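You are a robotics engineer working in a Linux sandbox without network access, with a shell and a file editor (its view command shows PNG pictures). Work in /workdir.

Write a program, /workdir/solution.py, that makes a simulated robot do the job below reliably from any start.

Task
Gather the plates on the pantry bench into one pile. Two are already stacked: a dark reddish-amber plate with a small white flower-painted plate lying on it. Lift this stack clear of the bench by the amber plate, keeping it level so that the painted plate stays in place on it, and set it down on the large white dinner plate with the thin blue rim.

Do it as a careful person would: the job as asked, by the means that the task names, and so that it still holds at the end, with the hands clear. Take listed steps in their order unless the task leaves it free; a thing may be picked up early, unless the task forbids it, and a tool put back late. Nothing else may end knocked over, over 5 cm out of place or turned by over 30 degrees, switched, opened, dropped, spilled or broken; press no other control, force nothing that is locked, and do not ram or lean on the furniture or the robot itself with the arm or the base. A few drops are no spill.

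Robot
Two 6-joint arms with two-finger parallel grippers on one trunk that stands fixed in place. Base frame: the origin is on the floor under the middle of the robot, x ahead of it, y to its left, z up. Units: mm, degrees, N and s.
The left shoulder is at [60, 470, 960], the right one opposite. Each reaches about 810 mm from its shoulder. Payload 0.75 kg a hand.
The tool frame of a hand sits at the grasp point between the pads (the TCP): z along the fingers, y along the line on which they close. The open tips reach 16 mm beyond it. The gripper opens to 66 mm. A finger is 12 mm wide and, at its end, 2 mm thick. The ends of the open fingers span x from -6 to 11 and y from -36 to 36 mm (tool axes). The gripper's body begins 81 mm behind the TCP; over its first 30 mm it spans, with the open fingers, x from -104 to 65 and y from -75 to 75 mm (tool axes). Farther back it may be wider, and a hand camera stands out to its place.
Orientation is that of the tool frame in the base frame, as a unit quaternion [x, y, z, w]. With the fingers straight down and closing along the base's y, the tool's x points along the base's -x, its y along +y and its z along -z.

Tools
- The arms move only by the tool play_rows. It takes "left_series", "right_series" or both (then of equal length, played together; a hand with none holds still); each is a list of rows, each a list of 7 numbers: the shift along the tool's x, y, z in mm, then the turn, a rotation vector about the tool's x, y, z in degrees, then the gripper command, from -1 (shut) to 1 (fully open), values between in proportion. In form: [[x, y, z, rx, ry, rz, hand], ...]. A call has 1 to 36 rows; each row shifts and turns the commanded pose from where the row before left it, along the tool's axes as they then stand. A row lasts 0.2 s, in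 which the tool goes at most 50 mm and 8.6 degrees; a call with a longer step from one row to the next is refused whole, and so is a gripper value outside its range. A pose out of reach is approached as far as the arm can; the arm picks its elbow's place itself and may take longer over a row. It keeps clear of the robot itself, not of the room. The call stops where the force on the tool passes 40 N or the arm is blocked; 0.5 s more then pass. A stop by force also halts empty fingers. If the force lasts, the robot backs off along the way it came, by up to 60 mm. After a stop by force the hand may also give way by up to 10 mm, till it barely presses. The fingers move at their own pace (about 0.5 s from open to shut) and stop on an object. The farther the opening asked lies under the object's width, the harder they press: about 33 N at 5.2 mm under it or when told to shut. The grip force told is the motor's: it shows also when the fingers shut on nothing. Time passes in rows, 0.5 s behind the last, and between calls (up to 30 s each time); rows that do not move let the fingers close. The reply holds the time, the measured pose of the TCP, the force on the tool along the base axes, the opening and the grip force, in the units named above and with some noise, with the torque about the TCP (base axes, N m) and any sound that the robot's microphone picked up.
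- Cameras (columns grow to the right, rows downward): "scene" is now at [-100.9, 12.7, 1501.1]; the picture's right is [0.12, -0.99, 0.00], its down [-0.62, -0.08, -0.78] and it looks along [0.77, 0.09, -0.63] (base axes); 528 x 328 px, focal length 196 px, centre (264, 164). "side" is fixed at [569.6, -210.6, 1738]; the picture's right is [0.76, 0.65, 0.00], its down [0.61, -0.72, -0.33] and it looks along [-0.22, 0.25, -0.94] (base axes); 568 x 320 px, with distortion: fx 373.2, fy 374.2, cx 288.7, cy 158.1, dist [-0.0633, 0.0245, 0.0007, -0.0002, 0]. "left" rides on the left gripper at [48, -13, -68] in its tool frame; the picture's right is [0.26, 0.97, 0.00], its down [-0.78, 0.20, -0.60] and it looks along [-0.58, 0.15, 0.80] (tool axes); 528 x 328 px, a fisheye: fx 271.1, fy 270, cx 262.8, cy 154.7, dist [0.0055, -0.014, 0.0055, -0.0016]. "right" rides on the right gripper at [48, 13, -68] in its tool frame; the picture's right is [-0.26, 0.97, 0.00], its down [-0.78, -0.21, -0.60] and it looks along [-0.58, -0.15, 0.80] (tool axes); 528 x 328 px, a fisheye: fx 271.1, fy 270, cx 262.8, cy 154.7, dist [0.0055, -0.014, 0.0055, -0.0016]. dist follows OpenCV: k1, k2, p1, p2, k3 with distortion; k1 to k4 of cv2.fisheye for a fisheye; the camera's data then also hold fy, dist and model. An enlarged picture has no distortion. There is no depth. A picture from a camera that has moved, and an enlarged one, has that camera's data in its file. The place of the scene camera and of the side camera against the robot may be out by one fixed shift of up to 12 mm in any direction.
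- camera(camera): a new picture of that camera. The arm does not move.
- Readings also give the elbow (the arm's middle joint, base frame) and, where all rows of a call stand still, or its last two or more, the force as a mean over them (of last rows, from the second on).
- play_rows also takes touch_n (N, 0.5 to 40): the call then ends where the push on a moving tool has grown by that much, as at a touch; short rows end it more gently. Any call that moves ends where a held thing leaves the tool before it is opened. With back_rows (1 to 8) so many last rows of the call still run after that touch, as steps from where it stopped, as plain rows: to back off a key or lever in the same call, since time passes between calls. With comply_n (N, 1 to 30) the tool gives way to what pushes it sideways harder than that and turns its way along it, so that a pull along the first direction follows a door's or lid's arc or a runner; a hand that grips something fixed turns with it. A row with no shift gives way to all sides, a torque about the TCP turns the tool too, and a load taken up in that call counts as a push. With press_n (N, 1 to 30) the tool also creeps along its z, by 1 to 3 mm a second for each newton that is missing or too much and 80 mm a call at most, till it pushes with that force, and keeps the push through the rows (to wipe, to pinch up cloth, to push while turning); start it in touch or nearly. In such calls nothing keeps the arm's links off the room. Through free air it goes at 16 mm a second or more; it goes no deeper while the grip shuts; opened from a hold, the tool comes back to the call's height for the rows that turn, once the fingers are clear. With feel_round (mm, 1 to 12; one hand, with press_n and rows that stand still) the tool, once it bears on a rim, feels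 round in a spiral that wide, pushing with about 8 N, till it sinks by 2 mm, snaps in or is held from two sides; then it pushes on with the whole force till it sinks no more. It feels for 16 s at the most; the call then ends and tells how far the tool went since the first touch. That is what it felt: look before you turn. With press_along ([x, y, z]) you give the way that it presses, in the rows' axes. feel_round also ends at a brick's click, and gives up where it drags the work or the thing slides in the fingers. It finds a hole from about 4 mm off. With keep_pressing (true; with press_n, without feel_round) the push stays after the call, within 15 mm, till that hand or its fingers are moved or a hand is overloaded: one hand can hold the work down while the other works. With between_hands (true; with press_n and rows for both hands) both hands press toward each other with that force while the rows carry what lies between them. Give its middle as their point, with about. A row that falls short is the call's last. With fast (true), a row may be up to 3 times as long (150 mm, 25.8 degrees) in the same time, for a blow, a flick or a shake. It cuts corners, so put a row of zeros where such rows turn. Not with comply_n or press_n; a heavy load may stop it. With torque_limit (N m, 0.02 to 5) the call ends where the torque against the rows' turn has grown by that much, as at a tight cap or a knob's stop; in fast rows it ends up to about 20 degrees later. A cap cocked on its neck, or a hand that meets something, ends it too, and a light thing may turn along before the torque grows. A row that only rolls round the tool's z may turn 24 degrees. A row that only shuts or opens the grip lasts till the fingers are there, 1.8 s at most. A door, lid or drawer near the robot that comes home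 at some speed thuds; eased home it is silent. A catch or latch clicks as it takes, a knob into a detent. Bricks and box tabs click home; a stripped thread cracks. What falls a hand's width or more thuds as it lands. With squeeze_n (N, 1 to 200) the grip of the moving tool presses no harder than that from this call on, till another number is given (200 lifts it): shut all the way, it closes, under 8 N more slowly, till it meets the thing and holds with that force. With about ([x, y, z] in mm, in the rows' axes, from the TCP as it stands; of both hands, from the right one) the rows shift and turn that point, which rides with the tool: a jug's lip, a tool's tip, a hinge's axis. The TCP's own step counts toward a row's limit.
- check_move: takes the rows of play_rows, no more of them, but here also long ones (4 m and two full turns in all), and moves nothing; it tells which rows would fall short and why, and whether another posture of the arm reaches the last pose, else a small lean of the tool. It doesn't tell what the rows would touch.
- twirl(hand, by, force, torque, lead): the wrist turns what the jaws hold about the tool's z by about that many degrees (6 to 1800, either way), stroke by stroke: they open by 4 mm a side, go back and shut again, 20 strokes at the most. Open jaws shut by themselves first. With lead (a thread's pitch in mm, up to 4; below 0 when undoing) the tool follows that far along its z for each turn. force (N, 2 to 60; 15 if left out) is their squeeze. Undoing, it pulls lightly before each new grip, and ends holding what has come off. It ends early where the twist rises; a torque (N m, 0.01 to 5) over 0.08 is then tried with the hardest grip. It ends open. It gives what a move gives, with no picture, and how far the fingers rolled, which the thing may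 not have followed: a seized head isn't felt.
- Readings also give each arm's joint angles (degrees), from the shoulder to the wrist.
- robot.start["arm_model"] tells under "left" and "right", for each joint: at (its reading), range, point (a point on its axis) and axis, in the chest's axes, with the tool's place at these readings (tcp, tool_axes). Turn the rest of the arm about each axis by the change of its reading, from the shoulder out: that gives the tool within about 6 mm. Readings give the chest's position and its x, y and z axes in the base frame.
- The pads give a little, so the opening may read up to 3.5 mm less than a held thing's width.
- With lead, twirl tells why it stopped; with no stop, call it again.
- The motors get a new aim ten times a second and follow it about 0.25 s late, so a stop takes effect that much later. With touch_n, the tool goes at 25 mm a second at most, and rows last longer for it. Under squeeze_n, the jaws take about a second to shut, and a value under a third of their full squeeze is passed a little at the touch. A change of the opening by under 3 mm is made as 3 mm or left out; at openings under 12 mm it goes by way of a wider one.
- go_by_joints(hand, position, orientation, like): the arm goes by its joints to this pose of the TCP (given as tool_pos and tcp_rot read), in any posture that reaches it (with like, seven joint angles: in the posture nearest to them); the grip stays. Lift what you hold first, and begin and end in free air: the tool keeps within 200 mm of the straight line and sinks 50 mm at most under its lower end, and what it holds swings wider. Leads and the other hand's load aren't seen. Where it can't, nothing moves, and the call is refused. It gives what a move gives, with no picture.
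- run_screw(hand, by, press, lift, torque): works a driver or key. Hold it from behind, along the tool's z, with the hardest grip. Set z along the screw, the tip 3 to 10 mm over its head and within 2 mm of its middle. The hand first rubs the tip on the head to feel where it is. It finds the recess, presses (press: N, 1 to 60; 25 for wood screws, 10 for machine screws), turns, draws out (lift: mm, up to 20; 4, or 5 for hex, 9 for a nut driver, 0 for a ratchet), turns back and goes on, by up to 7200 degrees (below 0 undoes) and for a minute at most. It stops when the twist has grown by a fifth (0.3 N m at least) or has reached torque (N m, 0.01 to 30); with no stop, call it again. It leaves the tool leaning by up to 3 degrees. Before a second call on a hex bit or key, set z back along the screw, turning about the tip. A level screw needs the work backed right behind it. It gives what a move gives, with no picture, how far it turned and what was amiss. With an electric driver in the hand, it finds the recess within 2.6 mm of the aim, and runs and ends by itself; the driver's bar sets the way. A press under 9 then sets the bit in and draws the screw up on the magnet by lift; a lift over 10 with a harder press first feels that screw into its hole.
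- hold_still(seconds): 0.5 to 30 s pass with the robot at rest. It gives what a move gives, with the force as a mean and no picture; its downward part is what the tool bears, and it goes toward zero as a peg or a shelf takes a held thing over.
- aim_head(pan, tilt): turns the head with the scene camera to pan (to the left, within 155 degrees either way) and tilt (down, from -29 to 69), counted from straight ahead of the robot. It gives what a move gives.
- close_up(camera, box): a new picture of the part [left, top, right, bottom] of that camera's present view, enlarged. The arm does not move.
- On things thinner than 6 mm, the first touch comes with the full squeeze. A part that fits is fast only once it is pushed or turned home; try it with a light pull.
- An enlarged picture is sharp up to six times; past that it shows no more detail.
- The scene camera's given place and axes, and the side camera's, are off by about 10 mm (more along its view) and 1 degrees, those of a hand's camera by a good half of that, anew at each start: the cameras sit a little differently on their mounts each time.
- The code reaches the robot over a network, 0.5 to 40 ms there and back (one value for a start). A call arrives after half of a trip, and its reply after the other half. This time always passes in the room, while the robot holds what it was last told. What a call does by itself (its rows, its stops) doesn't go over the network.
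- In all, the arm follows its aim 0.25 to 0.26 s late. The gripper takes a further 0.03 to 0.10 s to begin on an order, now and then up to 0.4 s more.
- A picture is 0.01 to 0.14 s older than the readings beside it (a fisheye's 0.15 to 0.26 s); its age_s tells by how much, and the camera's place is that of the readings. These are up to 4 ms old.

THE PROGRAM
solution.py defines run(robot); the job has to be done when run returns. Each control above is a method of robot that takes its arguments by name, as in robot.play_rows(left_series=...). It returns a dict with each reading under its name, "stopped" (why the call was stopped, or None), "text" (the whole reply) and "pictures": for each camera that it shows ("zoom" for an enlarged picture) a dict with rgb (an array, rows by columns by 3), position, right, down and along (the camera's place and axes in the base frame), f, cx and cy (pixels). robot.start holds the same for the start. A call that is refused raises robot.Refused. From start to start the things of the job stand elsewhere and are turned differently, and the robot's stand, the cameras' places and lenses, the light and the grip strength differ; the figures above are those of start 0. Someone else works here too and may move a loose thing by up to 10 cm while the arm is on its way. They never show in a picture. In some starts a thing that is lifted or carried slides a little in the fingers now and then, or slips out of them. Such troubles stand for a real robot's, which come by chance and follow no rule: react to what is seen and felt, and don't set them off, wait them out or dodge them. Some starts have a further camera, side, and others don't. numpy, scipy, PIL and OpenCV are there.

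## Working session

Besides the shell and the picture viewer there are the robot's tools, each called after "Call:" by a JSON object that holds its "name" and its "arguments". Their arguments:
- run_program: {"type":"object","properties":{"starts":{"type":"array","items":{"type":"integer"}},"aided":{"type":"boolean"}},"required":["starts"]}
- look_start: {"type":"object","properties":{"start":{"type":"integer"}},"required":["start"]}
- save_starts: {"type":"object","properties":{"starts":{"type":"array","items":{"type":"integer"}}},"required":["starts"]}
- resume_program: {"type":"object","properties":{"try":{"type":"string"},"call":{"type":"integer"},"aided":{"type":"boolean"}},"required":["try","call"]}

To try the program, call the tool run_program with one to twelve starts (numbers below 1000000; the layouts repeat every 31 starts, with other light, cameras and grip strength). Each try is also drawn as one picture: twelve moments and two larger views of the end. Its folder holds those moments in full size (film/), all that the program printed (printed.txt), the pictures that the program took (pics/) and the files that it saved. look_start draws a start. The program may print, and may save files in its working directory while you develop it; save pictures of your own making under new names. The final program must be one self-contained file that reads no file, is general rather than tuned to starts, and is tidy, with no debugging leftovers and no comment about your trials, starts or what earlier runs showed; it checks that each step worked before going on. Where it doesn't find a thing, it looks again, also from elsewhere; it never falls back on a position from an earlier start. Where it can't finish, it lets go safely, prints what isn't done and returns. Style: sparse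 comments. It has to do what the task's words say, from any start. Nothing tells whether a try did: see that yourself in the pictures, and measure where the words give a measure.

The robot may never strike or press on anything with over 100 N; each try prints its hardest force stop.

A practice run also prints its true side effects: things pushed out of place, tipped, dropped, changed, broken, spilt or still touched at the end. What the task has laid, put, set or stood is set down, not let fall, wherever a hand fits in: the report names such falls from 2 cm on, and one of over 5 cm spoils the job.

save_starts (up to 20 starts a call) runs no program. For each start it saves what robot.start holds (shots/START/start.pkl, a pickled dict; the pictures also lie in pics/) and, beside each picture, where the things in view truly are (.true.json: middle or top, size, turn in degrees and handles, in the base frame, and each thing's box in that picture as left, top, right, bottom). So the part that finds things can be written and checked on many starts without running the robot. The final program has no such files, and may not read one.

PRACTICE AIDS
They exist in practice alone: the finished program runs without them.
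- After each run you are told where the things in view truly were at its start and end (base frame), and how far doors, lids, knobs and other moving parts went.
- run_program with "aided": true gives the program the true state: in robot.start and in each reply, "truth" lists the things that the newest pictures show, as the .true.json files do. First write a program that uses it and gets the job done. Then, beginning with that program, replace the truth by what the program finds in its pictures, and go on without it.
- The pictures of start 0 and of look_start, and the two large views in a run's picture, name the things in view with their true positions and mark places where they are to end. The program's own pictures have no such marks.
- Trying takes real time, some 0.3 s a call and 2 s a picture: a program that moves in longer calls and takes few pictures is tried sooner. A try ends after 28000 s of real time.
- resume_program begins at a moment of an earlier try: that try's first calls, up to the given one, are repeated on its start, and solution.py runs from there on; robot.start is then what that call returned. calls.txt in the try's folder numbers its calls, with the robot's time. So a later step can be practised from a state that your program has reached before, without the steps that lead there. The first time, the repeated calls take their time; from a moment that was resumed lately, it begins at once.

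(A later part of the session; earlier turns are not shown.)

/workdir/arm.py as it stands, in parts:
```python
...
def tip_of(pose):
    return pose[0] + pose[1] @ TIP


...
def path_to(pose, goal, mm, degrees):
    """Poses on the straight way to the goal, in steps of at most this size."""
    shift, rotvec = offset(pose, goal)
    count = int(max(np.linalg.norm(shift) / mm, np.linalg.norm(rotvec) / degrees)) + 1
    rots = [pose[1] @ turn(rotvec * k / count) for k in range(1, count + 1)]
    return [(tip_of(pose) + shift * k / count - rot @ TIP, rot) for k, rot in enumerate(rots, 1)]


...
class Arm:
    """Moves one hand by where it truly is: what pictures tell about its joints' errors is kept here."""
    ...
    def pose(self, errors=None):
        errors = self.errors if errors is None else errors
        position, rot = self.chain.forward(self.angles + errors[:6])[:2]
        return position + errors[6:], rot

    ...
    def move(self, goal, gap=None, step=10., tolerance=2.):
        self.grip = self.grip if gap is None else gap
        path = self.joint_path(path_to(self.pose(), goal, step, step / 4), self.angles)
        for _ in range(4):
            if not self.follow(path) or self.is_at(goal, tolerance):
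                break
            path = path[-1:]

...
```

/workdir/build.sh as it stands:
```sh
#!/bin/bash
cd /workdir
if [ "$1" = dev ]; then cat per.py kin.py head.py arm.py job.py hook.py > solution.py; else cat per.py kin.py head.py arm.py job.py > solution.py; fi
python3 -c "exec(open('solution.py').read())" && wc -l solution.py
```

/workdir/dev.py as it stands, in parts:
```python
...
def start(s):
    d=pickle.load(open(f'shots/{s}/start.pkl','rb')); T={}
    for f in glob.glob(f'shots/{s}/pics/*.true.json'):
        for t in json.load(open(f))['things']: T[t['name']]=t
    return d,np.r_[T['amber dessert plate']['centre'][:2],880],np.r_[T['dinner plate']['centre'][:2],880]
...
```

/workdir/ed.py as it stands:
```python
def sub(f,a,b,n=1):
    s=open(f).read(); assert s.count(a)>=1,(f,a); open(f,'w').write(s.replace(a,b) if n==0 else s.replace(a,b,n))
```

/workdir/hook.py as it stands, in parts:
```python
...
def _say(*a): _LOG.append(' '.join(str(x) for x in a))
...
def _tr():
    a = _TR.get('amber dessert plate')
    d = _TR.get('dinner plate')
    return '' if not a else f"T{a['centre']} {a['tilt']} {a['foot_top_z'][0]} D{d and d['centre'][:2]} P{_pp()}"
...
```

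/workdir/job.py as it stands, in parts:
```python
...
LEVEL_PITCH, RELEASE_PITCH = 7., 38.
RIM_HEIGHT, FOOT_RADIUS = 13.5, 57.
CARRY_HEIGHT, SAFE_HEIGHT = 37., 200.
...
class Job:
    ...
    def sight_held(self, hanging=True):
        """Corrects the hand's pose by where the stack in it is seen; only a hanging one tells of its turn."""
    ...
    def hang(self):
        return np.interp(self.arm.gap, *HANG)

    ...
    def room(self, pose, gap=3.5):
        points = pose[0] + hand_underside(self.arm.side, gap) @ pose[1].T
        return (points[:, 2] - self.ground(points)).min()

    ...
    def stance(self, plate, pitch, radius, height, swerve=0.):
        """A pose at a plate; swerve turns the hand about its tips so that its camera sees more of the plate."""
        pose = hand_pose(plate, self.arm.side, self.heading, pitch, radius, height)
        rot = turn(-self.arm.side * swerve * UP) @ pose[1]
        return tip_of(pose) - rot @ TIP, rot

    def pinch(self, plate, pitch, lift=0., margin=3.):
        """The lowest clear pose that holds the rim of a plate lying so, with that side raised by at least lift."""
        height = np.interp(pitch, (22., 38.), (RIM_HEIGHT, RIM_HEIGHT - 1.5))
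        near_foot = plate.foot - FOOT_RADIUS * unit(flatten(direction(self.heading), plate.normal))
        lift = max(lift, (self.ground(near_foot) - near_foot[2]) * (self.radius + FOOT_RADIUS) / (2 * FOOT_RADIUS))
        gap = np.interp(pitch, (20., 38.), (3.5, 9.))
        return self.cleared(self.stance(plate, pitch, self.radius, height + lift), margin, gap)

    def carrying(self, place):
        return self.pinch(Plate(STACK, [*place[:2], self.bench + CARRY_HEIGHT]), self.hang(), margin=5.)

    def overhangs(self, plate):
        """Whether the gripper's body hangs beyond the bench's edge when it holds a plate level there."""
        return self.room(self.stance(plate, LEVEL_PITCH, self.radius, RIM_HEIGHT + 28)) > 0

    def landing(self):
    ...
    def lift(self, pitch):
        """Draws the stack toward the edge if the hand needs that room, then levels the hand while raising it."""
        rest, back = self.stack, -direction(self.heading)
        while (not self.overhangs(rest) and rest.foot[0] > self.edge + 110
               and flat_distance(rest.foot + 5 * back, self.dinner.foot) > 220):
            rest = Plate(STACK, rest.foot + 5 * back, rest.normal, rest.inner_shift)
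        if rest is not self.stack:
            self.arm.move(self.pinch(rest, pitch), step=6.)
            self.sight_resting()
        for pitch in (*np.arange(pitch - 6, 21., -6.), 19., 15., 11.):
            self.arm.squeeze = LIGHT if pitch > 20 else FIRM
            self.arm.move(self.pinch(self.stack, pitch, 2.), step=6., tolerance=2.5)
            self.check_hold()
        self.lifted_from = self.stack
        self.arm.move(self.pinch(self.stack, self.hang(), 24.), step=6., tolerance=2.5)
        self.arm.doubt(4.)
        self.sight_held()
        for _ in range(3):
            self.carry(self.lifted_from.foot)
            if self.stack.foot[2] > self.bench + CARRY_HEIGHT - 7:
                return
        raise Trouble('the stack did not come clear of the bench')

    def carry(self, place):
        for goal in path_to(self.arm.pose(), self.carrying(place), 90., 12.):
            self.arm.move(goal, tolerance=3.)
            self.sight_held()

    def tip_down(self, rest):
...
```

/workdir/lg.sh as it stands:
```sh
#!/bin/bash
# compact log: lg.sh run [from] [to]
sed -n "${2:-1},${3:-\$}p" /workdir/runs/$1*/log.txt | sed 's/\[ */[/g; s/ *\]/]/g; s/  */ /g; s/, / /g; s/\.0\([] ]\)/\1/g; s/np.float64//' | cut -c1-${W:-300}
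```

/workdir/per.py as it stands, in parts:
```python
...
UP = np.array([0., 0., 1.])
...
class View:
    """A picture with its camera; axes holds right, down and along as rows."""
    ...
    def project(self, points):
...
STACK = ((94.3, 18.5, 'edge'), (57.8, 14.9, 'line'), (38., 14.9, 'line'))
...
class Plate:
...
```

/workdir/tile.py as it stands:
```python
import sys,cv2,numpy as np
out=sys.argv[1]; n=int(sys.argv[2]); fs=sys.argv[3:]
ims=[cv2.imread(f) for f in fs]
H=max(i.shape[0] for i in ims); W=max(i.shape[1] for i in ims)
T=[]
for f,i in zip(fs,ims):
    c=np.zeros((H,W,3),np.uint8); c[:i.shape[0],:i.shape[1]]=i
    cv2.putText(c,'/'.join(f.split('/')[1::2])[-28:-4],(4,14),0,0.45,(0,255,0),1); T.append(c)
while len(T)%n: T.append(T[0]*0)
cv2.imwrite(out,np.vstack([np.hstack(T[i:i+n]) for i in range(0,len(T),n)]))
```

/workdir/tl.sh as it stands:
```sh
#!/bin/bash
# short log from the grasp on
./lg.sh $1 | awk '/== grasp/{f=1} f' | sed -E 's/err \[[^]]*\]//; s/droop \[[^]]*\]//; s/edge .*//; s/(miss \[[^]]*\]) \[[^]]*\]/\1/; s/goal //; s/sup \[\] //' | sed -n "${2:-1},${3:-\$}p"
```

```bash
cd /workdir && ./tl.sh 013_start54 1 45 | cut -c1-175; ./tl.sh 013_start60 1 16 | cut -c1-175
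```

```text
== grasp 27 heading 5 
 41 move x1 [316.4 -177.7 909.5] p19 miss [1.6 0.5 -0.3] gap 3.5 F [-5.5 -5.8 -2.5 33.3]  T[397 -169 892] 1 879 D[477 87] P0
 42 move x1 [316.4 -177.7 909.5] p15 miss [1.3 -0.7 1.9] gap 3.5 F [-2 0.8 -4.6 33.4]  T[397 -169 891] 0 880 D[477 87] P0
 44 move x2 [316.4 -177.7 913.6] p11 miss [0.4 0. 1.] gap 3.5 F [0 -1.7 -4.7 33.5]  T[398 -169 901] 3 883 D[477 87] P0
 46 move x2 [316.4 -177.7 931.5] p11 miss [-0.2 -0.6 -0.] gap 3.5 F [0.7 5.1 -10.7 33.3]  T[399 -169 918] 3 900 D[477 87] P1
 47 LOOK r74 h13.5 p11 fix [-1.4 0.1 -0.5] [-2.2 -0.2 1.] [0.89 1 1] stack [389.4 -170.9 921.2] [-2.7 -1.6] [-0.6 0.1]  T[399 -169 918] 3 900 D[477 87] P1
 48 move x1 [316.4 -177.7 944.6] p11 miss [0.2 -0.3 0.1] gap 3.5 F [0.1 7.5 -8.7 33]  T[399 -168 929] 1 916 D[477 87] P1
 49 LOOK r74 h13.5 p11 fix [-0.5 0.5 -0.1] [-0.4 0.2 0.1] [0.89 1 1] stack [389.4 -170.3 931.8] [-0.7 -0.5] [-0.9 0.]  T[399 -168 929] 1 916 D[477 87] P1
== lift None heading 5 
 51 move x1 [324.4 -97.2 944.4] p11 miss [0.5 -0. 1.5] gap 3.5 F [0.4 2.1 -6.3 32.3]  T[408 -84 930] 1 918 D[477 87] P1
 52 LOOK r74 h13.5 p11 fix [1.2 1.9 2.5] [-0.5 0.2 0.2] [0.82 1 1] stack [398.7 -86.5 932.7] [-0.6 -0.3] [-1. -0.]  T[408 -84 930] 1 918 D[477 87] P1
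 55 move x3 [333.2 -17.5 944.5] p11 miss [0.8 -0. 1.] gap 3.5 F [1.4 4.7 -4.8 33.7]  T[415 -1 930] 1 917 D[477 87] P1
 56 LOOK r74 h13.5 p11 fix [0.4 2.4 2.3] [-0.2 0.5 0.2] [0.82 1 1] stack [406.1 -3.7 933.] [-0.4 -0.7] [-1.4 -0.6]  T[415 -1 930] 1 917 D[477 87] P1
 57 move x1 [341.9 62.2 944.6] p11 miss [-1.2 1. 0.3] gap 3.5 F [0.3 9.5 -4 32.9]  T[425 80 930] 0 919 D[477 87] P2
 58 LOOK r74 h13.5 p11 fix [0.4 2.8 1.4] [-0.2 0.7 -0.] [0.67 1 1] stack [416.5 77.4 932.4] [-0.1 0.] [-1.7 -0.7]  T[425 80 930] 0 919 D[477 87] P2
 60 move x1 [342. 62.1 931.1] p11 miss [-0.8 1. -0.5] gap 3.5 F [-2.8 -13.7 -2.6 33.4]  T[424 76 916] 0 905 D[477 87] P2
 61 LOOK r74 h13.5 p11 fix [-0.1 0.1 0.3] [-0. 0. 0.] [0.7 1 1] stack [415.5 74. 918.5] [-0.2 0.2] [-1.8 -0.9]  T[424 76 916] 0 905 D[477 87] P2
 62 move x1 [342. 62.1 931.1] p12 miss [-0. -0.1 1.6] gap 3.5 F [0.6 1.2 -4.3 33]  T[424 78 912] 1 900 D[477 87] P2
 63 move x1 [342. 62.1 931.1] p16 miss [-1.9 0.5 0.7] gap 3.5 F [3.4 10.9 -4.6 33]  T[424 78 909] 5 890 D[477 87] P2
 64 LOOK r74 h13.5 p11.2 fix [-0.5 0.7 0.7] [-0. 0.2 -0.] [0.62 0.93 1] stack [414.8 75.3 911.6] [4.6 0.9] [-1.7 -0.8]  T[424 78 909] 5 890 D[477 87] P2
 67 move x3 [342. 62.1 931.1] p22 miss [-0.1 0.7 -2.2] gap 3.8 F [-0.6 -16.6 -1.1 13.9]  T[421 78 906] 10 878 D[477 87] P2
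 68 LOOK r74 h13.5 p11.8 fix [-0.9 1.5 1.9] [-0. 0.3 -0.] [0.61 0.85 0.81] stack [410.6 75.4 909.] [9.9 1.5] [-1.6 -0.8]  T[421 78 906] 10 878 D[477 87] P2
 72 move x4 [342. 62.1 930.3] p30 miss [0.6 -1. -2.3] gap 4.9 F [2.6 11.6 2.9 14.2]  T[421 79 906] 9 880 D[477 87] P2
 73 LOOK r74 h13.5 p20.3 fix [-0.9 0.8 1.9] [-0. 0.1 -0.] [0.63 0.86 0.73] stack [410.3 76.4 909.3] [9.1 1.2] [-1.4 -0.9]  T[421 79 906] 9 880 D[477 87] P2
 hand blind
== deliver None heading 10 
 79 move x4 [337.4 63.6 930.6] p38 miss [-1.9 1. -1.] gap 7.8 F [2.7 -7.3 1.5 14.1]  T[420 79 907] 8 882 D[477 87] P2
 83 move x4 [356.6 66.2 925.7] p38 miss [2.7 -2.3 -1.7] gap 7.8 F [-2.4 -10.1 1.2 14.3]  T[435 85 903] 8 879 D[477 87] P0
 85 move x2 [375.9 68.9 919.8] p38 miss [1.1 0.4 2.2] gap 9 F [-1.8 -8.4 0.4 13]  T[457 85 900] 4 881 D[477 87] P0
 88 move x3 [395.2 71.5 915.1] p38 miss [-0.2 0.6 -1.] gap 9.3 F [1.6 9.3 3.9 10.5]  T[479 88 899] 4 881 D[477 87] P0
 89 LOOK r74 h13.5 p34.8 fix [1.6 2.2 3.7] [-0.2 0.4 -0.2] [0.75 0.79 0.6] stack [469. 85.6 901.9] [3.6 -0.5] [0.1 -0.3]  T[479 88 899] 4 881 D[477 87] P0
 91 LOOK r74.7 h10.7 p36.8 fix [-1.3 2.2 -2.7] [1.6 0.4 0.3] sup [0.26 0.15 0.62] [0.75 0.79 0.6] stack [469. 85.6 901.9] [3.6 -0.5] [0.1 -0.3]  T[479 88 899] 3 881 D[477 87] 
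== centre None heading 10 
 93 move x1 [397.7 75.7 919.8] p40 miss [-1.7 2.3 0.6] gap 16.5 F [-4.7 -19.6 -0.7 1.7]  T[483 88 898] 3 882 D[477 87] P1
 96 move x3 [383. 72.9 925.2] p40 miss [0.1 0.4 0.4] gap 16.5 F [-0.7 -0.6 -3.1 0.8]  T[473 88 899] 3 883 D[467 85] P1
 97 move x1 [353.5 67.2 936.] p40 miss [1. -1.4 -2.1] gap 16.2 F [1.8 11.2 0.5 0.1]  T[472 88 896] 0 885 D[467 85] P0
 98 move x1 [348.6 66.3 1083.9] p40 miss [-0.7 0.3 -0.7] gap 16.2 F [-3.9 -13.8 -8.2 0]  T[472 88 896] 0 885 D[467 85] P0
== withdraw None heading 10 
== survey None heading 10 
== grasp 27 heading -30 
 37 move x2 [326.5 -144. 886.2] p27 miss [-0.7 -0.3 -0.4] gap 5.9 F [0.3 5.3 -0.4 12.3]  T[397 -169 891] 0 880 D[457 198] P1
 38 LOOK r74 h13.5 p26.9 fix [0.9 -0. -0.] [0. -0. -0.] [0.85 0.87 0.98] stack [392.3 -180.7 873.] [0. 0.] [0.1 -0.1]  T[397 -169 891] 0 880 D[457 198] P1
 40 LOOK r75.1 h13.2 p27.2 fix [-0.8 0. 0.1] [-0.1 0.1 -0.1] sup [0.26 0.14 0.66] [0.85 0.87 0.98] stack [392.3 -180.7 873.] [0. 0.] [0.1 -0.1]  T[397 -169 891] 0 880 D[457 19
 42 move x2 [327.3 -143.2 888.5] p19 miss [1.3 1. -0.4] gap 4 F [-1.7 3.2 0.4 20.2]  T[397 -169 892] 1 879 D[457 198] P0
 44 move x2 [327.3 -143.2 889.2] p15 miss [-1.5 -1.5 1.3] gap 3.6 F [-2.8 7 1 20]  T[400 -166 892] 1 879 D[457 198] P0
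 46 move x2 [327.3 -143.2 894.] p11 miss [1.3 1.7 0.8] gap 5 F [0.2 2.1 -1.8 19.9]  T[398 -168 894] 3 877 D[457 198] P1
 49 move x3 [327.3 -143.2 910.5] p8 miss [-1.2 0.2 0.8] gap 5.3 F [-1.1 7.1 -5.4 20.1]  T[399 -167 912] 2 898 D[457 198] P0
 50 LOOK r75 h13.5 p7.6 fix [0.5 1.5 0.1] [-0.8 -0.2 -0.8] [0.95 1 1] stack [393.9 -178.9 894.4] [1.7 0.1] [0.1 -0.1]  T[399 -167 912] 2 898 D[457 198] P0
 54 move x4 [327.3 -143.2 941.] p8 miss [-0.8 -0.2 -0.6] gap 5.3 F [0.9 4.2 -4.3 20.1]  T[398 -168 946] 1 933 D[457 198] P1
 55 LOOK r75 h13.5 p7.6 fix [0.2 0.3 0.4] [-0.2 -0.1 -0.1] [0.94 1 1] stack [393.2 -180.1 927.5] [0.5 -0.4] [0.1 -0.1]  T[398 -168 946] 1 933 D[457 198] P1
== lift None heading -30 
 57 move x1 [335.1 -60.6 937.3] p8 miss [-0.5 0.2 0.9] gap 5.3 F [2.2 -10.7 -6.5 20.6]  T[408 -79 941] 1 929 D[457 198] P0
 58 LOOK r75 h13.5 p7.6 fix [0.1 -0.8 0.2] [-0. 0.3 0.1] [0.92 1 1] stack [404.9 -90.6 922.4] [0.6 0.1] [0.1 -0.1]  T[408 -79 941] 1 929 D[457 198] P0
 59 move x1 [341.9 21.4 932.8] p8 miss [0.4 1.2 -2.5] gap 5.3 F [0.6 -5.1 -7.2 20.4]  T[417 12 940] 0 928 D[457 198] P0
 60 LOOK r75 h13.5 p7.6 fix [0.6 0. 0.2] [0. 0.1 -0.1] [0.91 1 1] stack [414.4 0.3 921.7] [0.3 0.1] [0.1 -0.1]  T[417 12 940] 0 928 D[457 198] P0
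```

```bash
cd /workdir && python3 - <<'EOF'
exec(open('ed.py').read())
sub('job.py',"""        return self.pinch(Plate(STACK, [*place[:2], self.bench + CARRY_HEIGHT]), self.hang(), margin=5.)
""","""        \"\"\"The pose that holds the stack over a place; where the bench is under the hand, a slant keeps it low.\"\"\"
        plate = Plate(STACK, [*place[:2], self.bench + CARRY_HEIGHT])
        slant = 0. if self.overhangs(plate) else np.clip(13. - self.hang(), 0., 5.)
        return self.pinch(plate, self.hang() + slant, margin=5.)
""")
sub('job.py',"""        return self.room(self.stance(plate, LEVEL_PITCH, self.radius, RIM_HEIGHT + 28)) > 0
""","""        height = self.bench - plate.foot[2] + CARRY_HEIGHT + RIM_HEIGHT - 5
        return self.room(self.stance(plate, LEVEL_PITCH, self.radius - spare, height)) > 0
""")
sub('job.py',"def overhangs(self, plate):","def overhangs(self, plate, spare=0.):")
sub('job.py',"""        while (not self.overhangs(rest) and rest.foot[0] > self.edge + 110
""","""        while (not self.overhangs(rest, 6.) and rest.foot[0] > self.edge + 95
""")
sub('job.py',"""        for goal in path_to(self.arm.pose(), self.carrying(place), 90., 12.):
            self.arm.move(goal, tolerance=3.)
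            self.sight_held()
""","""        start, end = self.arm.pose(), self.carrying(place)
        rise = max(0., 3 - min(self.room(pose) for pose in path_to(start, end, 5., 2.))) * UP
        if rise[2] > 2:
            self.arm.move((start[0] + rise, start[1]), tolerance=3.)
        for position, rot in path_to(start, end, 90., 12.):
            self.arm.move((position + rise, rot), tolerance=3.)
            self.sight_held()
""")
open('hook.py','a').write('''
_play = Arm.play; _wd = Job.withdraw
def _wd2(j):
    def p(arm, poses):
        _play(arm, poses); arm.robot.camera(camera=arm.hand)
        if 'side' in arm.robot.start['pictures']:
            v = View(arm.robot.start['pictures']['side']); uv = v.project(tip_of(arm.pose()))
            arm.robot.close_up(camera='side', box=[int(uv[0]) - 50, max(0, int(uv[1]) - 30), int(uv[0]) + 50, int(uv[1]) + 30])
        _say('      play', tip_of(arm.pose()), 'room %.1f' % j.room(arm.pose(), arm.gap), _ST['force'], _tr())
    Arm.play = p; _wd(j); Arm.play = _play
Job.withdraw = _wd2
''')
EOF
./build.sh dev
```

```text
981 solution.py
```

Call:
{"name": "run_program", "arguments": {"starts": [54,45], "aided": true}}

```text
start 54: the program ran to its end; ended at 137 s after 115 calls; force stops 0; side effects: none; picture: runs/014_start54/film.png
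truly, at the start (base frame, mm): amber dessert plate middle [400.0, -169.0, 891.0], turned 90.0 degrees; dinner plate middle [477.0, 87.0, 892.0], turned 11.0 degrees; painted plate middle [400.0, -169.0, 891.0], turned 90.0 degrees; coffee mill crank middle [593.0, -350.0, 1022.0], turned to 0.0 degrees (shut 0.0, open 360.0); beaker of coffee beans middle [420.0, -479.0, 923.0], turned -90.0 degrees; clay wine jug middle [400.0, 431.0, 945.0], turned -90.0 degrees
truly, at the end (base frame, mm): amber dessert plate middle [477.0, 89.0, 896.0], turned 94.0 degrees; dinner plate middle [471.0, 86.0, 892.0], turned 13.0 degrees; clay wine jug middle [400.0, 431.0, 945.0], turned -90.0 degrees; beaker of coffee beans middle [420.0, -479.0, 923.0], turned -90.0 degrees; lid middle [400.0, -650.0, 1004.0], turned -90.0 degrees; screw jar of lentils middle [400.0, -650.0, 944.0], turned -90.0 degrees; coffee mill crank middle [593.0, -350.0, 1022.0], turned to 0.0 degrees (shut 0.0, open 360.0); meat mincer crank middle [593.0, 500.0, 1022.0], turned to 0.0 degrees (shut 0.0, open 360.0); steel oil can middle [400.0, 683.0, 943.0], turned -90.0 degrees; lid middle [400.0, -800.0, 1004.0], turned -90.0 degrees
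truly, parts that move: coffee mill crank turns from 0 (shut) to 360 (open) degrees: 0 at the start, 0 to 0 on the way, 0 at the end; meat mincer crank turns from 0 (shut) to 360 (open) degrees: 0 at the start, 0 to 0 on the way, 0 at the end; wine cask tap turns from 0 (shut) to 90 (open) degrees: 0 at the start, 0 to 0 on the way, 0 at the end; burger press ram slides from 0 (shut) to 85 (open) mm: 0 at the start, 0 to 0 on the way, 0 at the end; burger press lever turns from 0 (shut) to 100 (open) degrees: 0 at the start, 0 to 0 on the way, 0 at the end
The stack lies on the dinner plate.
{'tilt': 12, 'calls': 115, 'top': 920.0, 't': 135.8, 'seen_tilt': 10.0}

start 45: the program ran to its end; ended at 122 s after 107 calls; force stops 0; side effects: none; picture: runs/014_start45/film.png
truly, at the start (base frame, mm): amber dessert plate middle [450.0, -152.0, 891.0], turned 90.0 degrees; dinner plate middle [488.0, 157.0, 892.0], turned 27.0 degrees; painted plate middle [450.0, -152.0, 891.0], turned 90.0 degrees; coffee mill crank middle [643.0, -250.0, 1022.0], turned to 0.0 degrees (shut 0.0, open 360.0); beaker of coffee beans middle [470.0, -462.0, 923.0], turned -90.0 degrees; lid middle [450.0, -550.0, 1004.0], turned -90.0 degrees
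truly, at the end (base frame, mm): amber dessert plate middle [482.0, 151.0, 896.0], turned 113.0 degrees; dinner plate middle [478.0, 152.0, 892.0], turned 28.0 degrees; lid middle [450.0, -550.0, 1004.0], turned -90.0 degrees; clay wine jug middle [450.0, 531.0, 945.0], turned -90.0 degrees; screw jar of lentils middle [450.0, -550.0, 944.0], turned -90.0 degrees; beaker of coffee beans middle [470.0, -462.0, 923.0], turned -90.0 degrees; lid middle [450.0, -700.0, 1004.0], turned -90.0 degrees; screw jar of chickpeas middle [450.0, -700.0, 944.0], turned -90.0 degrees; coffee mill crank middle [643.0, -250.0, 1022.0], turned to 0.0 degrees (shut 0.0, open 360.0); meat mincer crank middle [643.0, 600.0, 1022.0], turned to 0.0 degrees (shut 0.0, open 360.0); painted plate middle [482.0, 151.0, 896.0], turned 113.0 degrees
truly, parts that move: coffee mill crank turns from 0 (shut) to 360 (open) degrees: 0 at the start, 0 to 0 on the way, 0 at the end; meat mincer crank turns from 0 (shut) to 360 (open) degrees: 0 at the start, 0 to 0 on the way, 0 at the end; burger press ram slides from 0 (shut) to 85 (open) mm: 0 at the start, 0 to 0 on the way, 0 at the end
The stack lies on the dinner plate.
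{'tilt': 11, 'calls': 107, 'top': 917.0, 't': 120.2, 'seen_tilt': 8.5}
```

```bash
cd /workdir && for s in 54 45; do ./tl.sh 014_start$s | tail -n 17 | cut -c1-175; done; a=($(ls runs/014_start54/pics/*right.png)); python3 tile.py v/t.png 3 ${a[@]: -7:6}
```

```text
 87 move x4 [376.2 68.6 919.7] p38 miss [0.3 1.9 2.3] gap 9 F [-0.9 -4.9 -0.3 12.1]  T[459 83 899] 4 881 D[476 88] P2
 88 move x1 [395.2 71.5 915.1] p38 miss [0.7 -1.1 1.2] gap 9.6 F [2.1 9.2 2.2 14.2]  T[478 89 898] 2 882 D[476 88] P2
 89 LOOK r74 h13.5 p35.6 fix [1.9 1.3 3.9] [-0.2 0.2 -0.1] [0.75 0.8 0.64] stack [468.7 86.3 901.1] [2.6 -0.4] [2.2 0.5]  T[478 89 898] 3 882 D[476 88] P2
 hand blind
== centre None heading 10 
 play [401.9 70.7 919.7] room 5.8 [-6.8 -22.5 -1.6 1.3] T[483 89 898] 2 883 D[476 88] P2
 play [397.4 75.1 919.5] room 4.6 [-5.9 -17.4 -0.3 0.8] T[483 90 897] 2 883 D[476 88] P2
 98 move x6 [398.3 74.1 919.9] p38 miss [1. -0.9 0.4] gap 15.7 F [-5.9 -17.4 -0.3 0.8]  T[483 90 897] 2 883 D[476 88] P2
 play [387. 71.1 918.8] room 1.5 [1 4.9 -0.7 0.1] T[477 89 896] 0 885 D[471 86] P2
 play [382.6 71.3 922.6] room 4.1 [-1.8 -8.7 -4.5 0] T[477 89 896] 0 885 D[471 86] P2
 104 move x6 [383.6 71.5 925.3] p38 miss [1. 0.1 2.7] gap 15.4 F [-1.8 -8.7 -4.5 0]  T[477 89 896] 0 885 D[471 86] P2
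 play [352.6 66.6 934.8] room 33.1 [3.5 13.3 1.1 0] T[477 89 896] 0 885 D[471 86] P2
 107 move x3 [354.1 66.1 936.1] p38 miss [1.4 -0.5 1.2] gap 15.4 F [3.5 13.3 1.1 0]  T[477 89 896] 0 885 D[471 86] P2
 play [349.6 65.2 1087.2] room 185.4 [-4.5 -18.2 -8.3 0] T[477 89 896] 0 885 D[471 86] P2
 110 move x3 [349.1 65.2 1084.2] p38 miss [-0.5 0. -2.9] gap 15.4 F [-4.5 -18.2 -8.3 0]  T[477 89 896] 0 885 D[471 86] P2
== withdraw None heading 10 
== survey None heading 10 
 77 move x4 [424.9 98. 891.3] p38 miss [-1.1 1.1 1.4] gap 9.4 F [5.9 17.3 1.3 12.3]  T[491 156 898] 2 883 D[488 157] P0
 78 LOOK r74.8 h13.5 p35.8 fix [1.3 -0.1 3.4] [-0.2 0. 0.] [0.78 0.72 0.77] stack [495. 127.9 877.] [2.1 0.5] [0.1 0.]  T[491 156 898] 2 883 D[488 157] P0
 80 LOOK r76.8 h12.4 p35.6 fix [-2.3 0.5 -0.8] [0.2 0.2 -0.] sup [0.35 0.31 0.76] [0.78 0.72 0.77] stack [495. 127.9 877.] [2.1 0.5] [0.1 0.]  T[491 156 898] 2 883 D[488 157] 
== centre None heading 25 
 play [426.3 97.5 893.3] room 1.5 [-1.1 -0.4 1.5 0.1] T[492 156 897] 1 884 D[488 157] P0
 84 move x3 [427.1 98.2 894.9] p38 miss [0.8 0.7 1.6] gap 16.1 F [-1.1 -0.4 1.5 0.1]  T[492 156 897] 1 884 D[488 157] P0
 play [415.4 91.9 894.] room -0.7 [7.4 21 1.5 0.2] T[484 151 897] 1 884 D[479 152] P0
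 play [413.8 90.7 895.2] room -0.2 [5.8 11.9 -0.8 0.3] T[483 151 897] 1 884 D[478 152] P0
 play [412.2 91. 896.5] room 0.8 [0.2 -0.2 -2.9 1.1] T[483 151 897] 1 884 D[478 152] P0
 play [411.7 91.1 896.] room 0.2 [-0.7 -6 -3.6 0.3] T[482 151 897] 1 884 D[478 152] P1
 96 move x12 [413.5 91.8 900.3] p38 miss [1.9 0.8 4.4] gap 16.5 F [-0.7 -6 -3.6 0.3]  T[482 151 897] 1 884 D[478 152] P1
 play [384.1 80.2 912.6] room 34.6 [0.2 2.2 -2.2 0] T[482 151 896] 0 885 D[478 152] P0
 99 move x3 [386.4 79.1 911.1] p38 miss [2.3 -1.2 -1.5] gap 16.2 F [0.2 2.2 -2.2 0]  T[482 151 896] 0 885 D[478 152] P0
 play [380. 76.4 1061.5] room 183.5 [-5.5 -15.5 -8.8 0.1] T[482 151 896] 0 885 D[478 152] P0
 102 move x3 [381.8 76.9 1060.2] p38 miss [1.9 0.5 -1.3] gap 16.2 F [-5.5 -15.5 -8.8 0.1]  T[482 151 896] 0 885 D[478 152] P0
== withdraw None heading 25 
== survey None heading 25 
```

View /workdir/v/t.png

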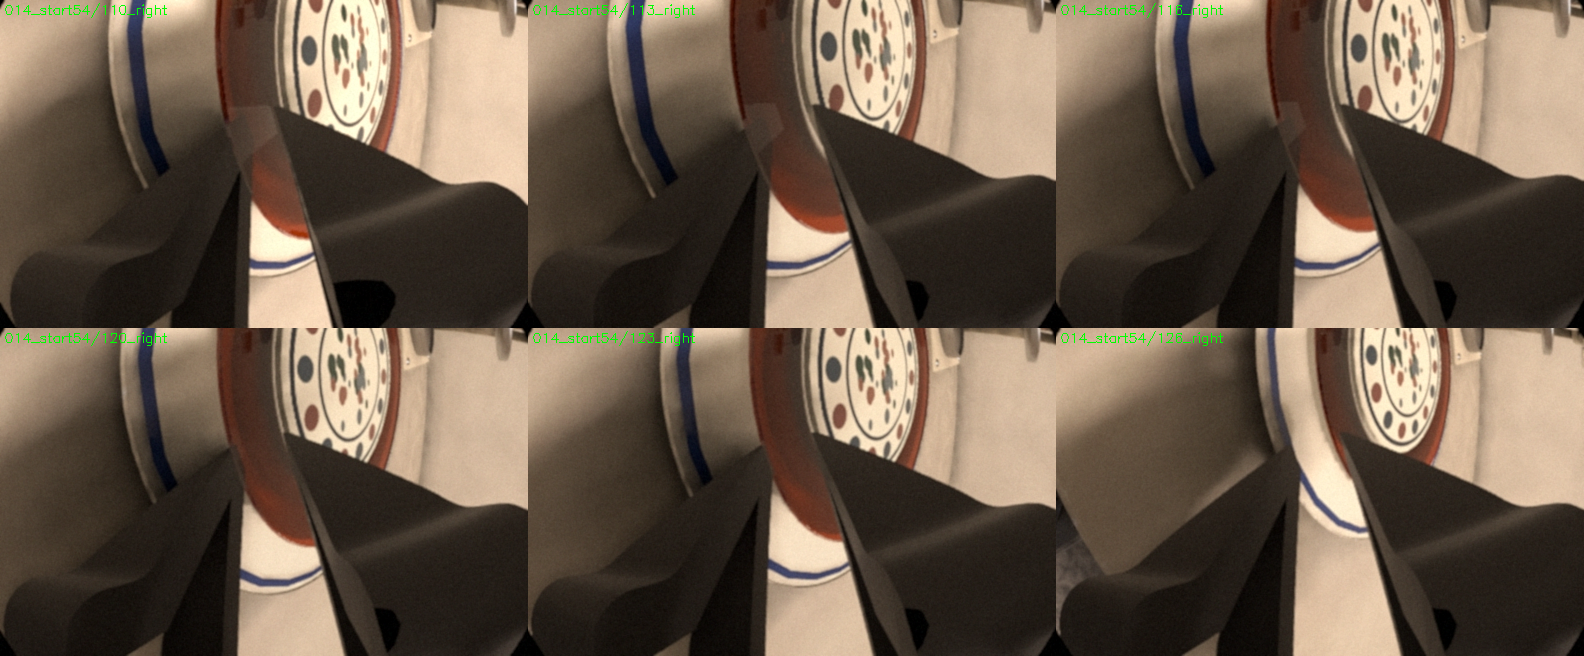

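```bash
cd /workdir && for s in 54 45; do ./tl.sh 014_start$s | tail -n 31 | head -n 15 | cut -c1-175; echo; done
```

```text
 58 LOOK r74 h13.5 p11 fix [0.3 2.9 1.2] [-0.2 0.7 -0.] [0.68 1 1] stack [415.6 76. 932.5] [-0.1 0.1] [0.1 -0.]  T[424 79 930] 0 919 D[477 87] P1
 61 move x2 [342. 62.1 931.1] p11 miss [-0.5 0.2 -0.5] gap 3.5 F [0.4 -2.5 -3.7 33.1]  T[424 77 916] 0 905 D[477 87] P0
 62 LOOK r74 h13.5 p11 fix [0. 0.1 0.2] [0. 0. 0.1] [0.73 1 1] stack [415.4 74.9 918.4] [-0.2 -0.] [0.1 -0.]  T[424 77 916] 0 905 D[477 87] P0
 63 move x1 [342. 62.1 931.1] p12 miss [-0.5 0.4 1.8] gap 3.5 F [1.6 6.3 -4.1 33.2]  T[424 77 913] 1 900 D[477 87] P0
 65 move x2 [342. 62.1 931.1] p16 miss [0. 0.9 0.1] gap 3.5 F [1.4 3 -4.6 33]  T[422 78 910] 5 891 D[477 87] P0
 66 LOOK r74 h13.5 p11.4 fix [-1.5 1.2 0.6] [0. 0.3 -0.] [0.72 0.93 1] stack [412. 75. 912.3] [4.5 0.8] [0. 0.]  T[422 78 910] 5 891 D[477 87] P0
 67 move x1 [342. 62.1 931.1] p22 miss [-0.8 0.5 -1.7] gap 3.8 F [2 -2.7 -3.3 12.7]  T[422 77 906] 10 877 D[477 87] P1
 68 LOOK r74 h13.5 p11.9 fix [-0.4 0.9 1.8] [-0.1 0.2 -0.] [0.72 0.85 0.81] stack [411.9 74.7 908.4] [9.8 1.8] [0. 0.]  T[422 77 906] 10 877 D[477 87] P1
 72 move x4 [342. 62.1 930.3] p30 miss [-0.6 -0. -2.1] gap 4.9 F [2.4 1.2 -0.6 13.7]  T[422 79 906] 9 879 D[477 87] P0
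 73 LOOK r74 h13.5 p20.7 fix [-1.3 1.1 1.4] [0. 0.2 -0.] [0.69 0.86 0.74] stack [411. 75.8 908.8] [9. 1.4] [0.1 0.]  T[422 79 906] 9 879 D[477 87] P0
 hand blind
== deliver None heading 10 
 79 move x4 [338.1 62.9 930.5] p38 miss [1.2 -0.2 -1.5] gap 7.2 F [4.2 15.5 6.1 13.2]  T[418 80 907] 9 880 D[476 88] P2
 83 move x4 [357.2 65.8 925.5] p38 miss [-0.8 0.1 -0.5] gap 7.8 F [-0.8 -1.9 3.1 13.4]  T[440 82 903] 8 878 D[476 88] P2
 87 move x4 [376.2 68.6 919.7] p38 miss [0.3 1.9 2.3] gap 9 F [-0.9 -4.9 -0.3 12.1]  T[459 83 899] 4 881 D[476 88] P2

 54 move x1 [382.2 78. 906.5] p7 miss [0.3 0. 0.9] gap 5.5 F [-2.2 -5.3 -1.6 20.2]  T[445 136 914] 0 903 D[488 157] P0
 55 LOOK r74 h13.5 p7.1 fix [0.9 0.1 0.5] [-0.1 -0. -0.] [0.7 1 1] stack [449.8 109.4 892.6] [0.1 -0.2] [0. 0.]  T[445 136 914] 0 903 D[488 157] P0
 57 move x2 [382.2 78. 905.5] p12 miss [-1.3 1. 1.5] gap 4.8 F [0.7 -1 -3.4 19.2]  T[446 135 910] 2 896 D[488 157] P0
 58 move x1 [382.2 78. 905.5] p16 miss [-0.9 0.1 0.2] gap 4.8 F [3.9 12.9 -5.2 19.3]  T[445 135 907] 5 887 D[488 157] P0
 59 LOOK r74 h13.5 p10.2 fix [0.1 0. 0.6] [-0. 0. 0.] [0.66 1 1] stack [448.9 108.5 885.4] [5. 2.2] [0. 0.]  T[445 135 907] 5 887 D[488 157] P0
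 60 move x1 [382.2 78. 905.5] p22 miss [-1.4 1.3 -0.8] gap 4.2 F [2.5 2.1 -4.2 11]  T[444 135 905] 8 881 D[488 157] P0
 61 LOOK r74 h13.5 p14.3 fix [-0.7 1.1 0.7] [-0. 0.2 -0.] [0.66 0.93 1] stack [447.7 108.2 883.6] [6.9 3.4] [-0. -0.]  T[444 135 905] 8 881 D[488 157] P0
 63 move x2 [382.2 78. 904.7] p30 miss [1. -1. -1.9] gap 5 F [0 -3.1 -3.8 12.2]  T[444 135 905] 9 880 D[488 157] P0
 64 LOOK r74 h13.5 p21.3 fix [1.7 -0.8 1.] [-0.1 -0.2 0.1] [0.68 0.81 0.87] stack [447.4 108.5 883.3] [7.6 3.6] [-0. 0.]  T[444 135 905] 9 880 D[488 157] P0
 66 LOOK r75 h14.1 p20 fix [-1. 0.2 0.1] [-0.7 0.2 -0.9] sup [0.27 0.21 0.68] [0.68 0.81 0.87] stack [447.4 108.5 883.3] [7.6 3.6] [-0. 0.]  T[444 135 905] 9 879 D[488 157] P0
== deliver None heading 25 
 70 move x4 [379.6 76.8 904.6] p38 miss [0.3 -1.3 -3.1] gap 6.9 F [-0.2 -4.6 -0.2 11.7]  T[442 135 905] 9 878 D[488 157] P1
 72 move x2 [394.7 83.9 900.3] p38 miss [0.8 -1.9 -0.4] gap 7.6 F [-3.2 -8.1 -0.4 11.9]  T[457 144 902] 7 880 D[488 157] P1
 73 move x1 [409.8 90.9 895.3] p38 miss [0.2 0.5 1.3] gap 9.1 F [-8 -15.8 -1.9 14.3]  T[475 148 899] 4 882 D[488 157] P0
 77 move x4 [424.9 98. 891.3] p38 miss [-1.1 1.1 1.4] gap 9.4 F [5.9 17.3 1.3 12.3]  T[491 156 898] 2 883 D[488 157] P0
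```

```bash
cd /workdir && for r in runs/01[1-4]_start*; do echo $r $(grep -m1 -o 'T\[[^]]*\]' $r/log.txt) $(grep -B1 -m1 '== grasp' $r/log.txt | grep -o 'T\[[^]]*\]') gaps $(awk '/== lift/{f=1} /== deliver/{f=0} f' $r/log.txt | grep -o 'gap [0-9.]*' | head -6 | cut -c5- | tr '\n' ' '); done; ls runs/014_start45; head -c 600 runs/014_start45/calls.txt
```

```text
runs/011_start0 T[450.0, -114.0, 891.0] T[451.0, -114.0, 892.0] gaps 4.1 4.1 4.1 4.6 4.3 3.8
runs/011_start13 T[527.0, -90.0, 891.0] T[528.0, -90.0, 891.0] gaps 3.6 3.6 3.6 3.6 3.6 3.6
runs/011_start19 T[400.0, -236.0, 891.0] T[401.0, -237.0, 891.0] gaps 5.1 5.1 5.1 4.3 5.9 16.2
runs/012_start15 T[547.0, -40.0, 891.0] T[547.0, -40.0, 891.0] gaps 3.8 3.8 3.8 3.8 3.8 3.8
runs/012_start16 T[522.0, 10.0, 891.0] T[523.0, 10.0, 891.0] gaps 4.0 4.0 4.0 4.0 4.0 4.0
runs/012_start19 T[400.0, -236.0, 891.0] T[400.0, -236.0, 891.0] gaps 4.3 4.3 4.3 4.6 4.6 4.6
runs/012_start2 T[448.0, 10.0, 891.0] T[448.0, 10.0, 891.0] gaps 4.6 4.6 4.6 4.6 4.6 4.6
runs/012_start22 T[400.0, -186.0, 891.0] T[400.0, -186.0, 891.0] gaps 4.1 4.1 4.1 4.1 4.3 4.3
runs/012_start4 T[450.0, -155.0, 891.0] T[450.0, -155.0, 891.0] gaps 4.3 4.3 4.3 4.5 4.5 4.1
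runs/012_start5 T[480.0, -40.0, 891.0] T[481.0, -40.0, 891.0] gaps 6.0 6.0 6.0 6.0 6.0 6.2
runs/012_start7 T[354.0, -40.0, 891.0] T[354.0, -40.0, 891.0] gaps 3.6 4.2 4.2 4.2 4.2 4.2
runs/013_start35 T[450.0, -155.0, 891.0] T[450.0, -155.0, 891.0] gaps 5.0 5.2 5.2 5.2 5.2 5.2
runs/013_start40 T[447.0, -90.0, 891.0] T[448.0, -90.0, 891.0] gaps 3.4 3.4 3.4 3.4 3.4 3.4
runs/013_start45 T[450.0, -152.0, 891.0] T[451.0, -152.0, 891.0] gaps 5.5 5.5 5.5 5.5 5.0 4.8
runs/013_start49 T[400.0, 49.0, 891.0] T[400.0, 49.0, 891.0] gaps 4.1 4.1 4.1 4.1 4.1 4.1
runs/013_start53 T[400.0, -186.0, 891.0] T[401.0, -186.0, 891.0] gaps 4.4 5.2 5.2 5.2 5.2 5.2
runs/013_start54 T[400.0, -169.0, 891.0] T[400.0, -169.0, 891.0] gaps 3.5 3.5 3.5 3.5 3.5 3.5
runs/013_start59 T[400.0, 17.0, 891.0] T[400.0, 17.0, 891.0] gaps 4.1 4.1 4.1 4.1 4.1 4.1
runs/013_start60 T[400.0, -172.0, 891.0] T[400.0, -172.0, 891.0] gaps 5.3 5.3 5.3 5.3 5.3 5.3
runs/014_start45 T[450.0, -152.0, 891.0] T[451.0, -152.0, 891.0] gaps 5.5 5.5 5.5 5.5 4.8 4.8
runs/014_start54 T[400.0, -169.0, 891.0] T[401.0, -169.0, 891.0] gaps 3.5 3.5 3.5 3.5 3.5 3.5
calls.txt
film
film.png
log.txt
pics
printed.txt
solution.py
1 4.1 s play_rows
2 7.2 s play_rows
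3 8.4 s aim_head
4 9.4 s hold_still
5 9.4 s camera
6 9.4 s close_up
7 10.2 s close_up
8 11.3 s close_up
9 11.6 s close_up
10 11.6 s close_up
11 16.3 s go_by_joints
12 18.4 s play_rows
13 18.4 s close_up
14 19.9 s hold_still
15 19.9 s camera
16 22.8 s play_rows
17 22.8 s close_up
18 24.4 s hold_still
19 24.4 s camera
20 25.3 s close_up
21 27.2 s play_rows
22 27.2 s close_up
23 28.7 s hold_still
24 28.7 s camera
25 31.2 s play_rows
26 32.5 s play_rows
27 33.9 s play_rows
28 33.9 s close_up
29 35.3 s hold_still
30 35.4 s camera
31 38.0 s play_rows
32 39.8 s pla
```

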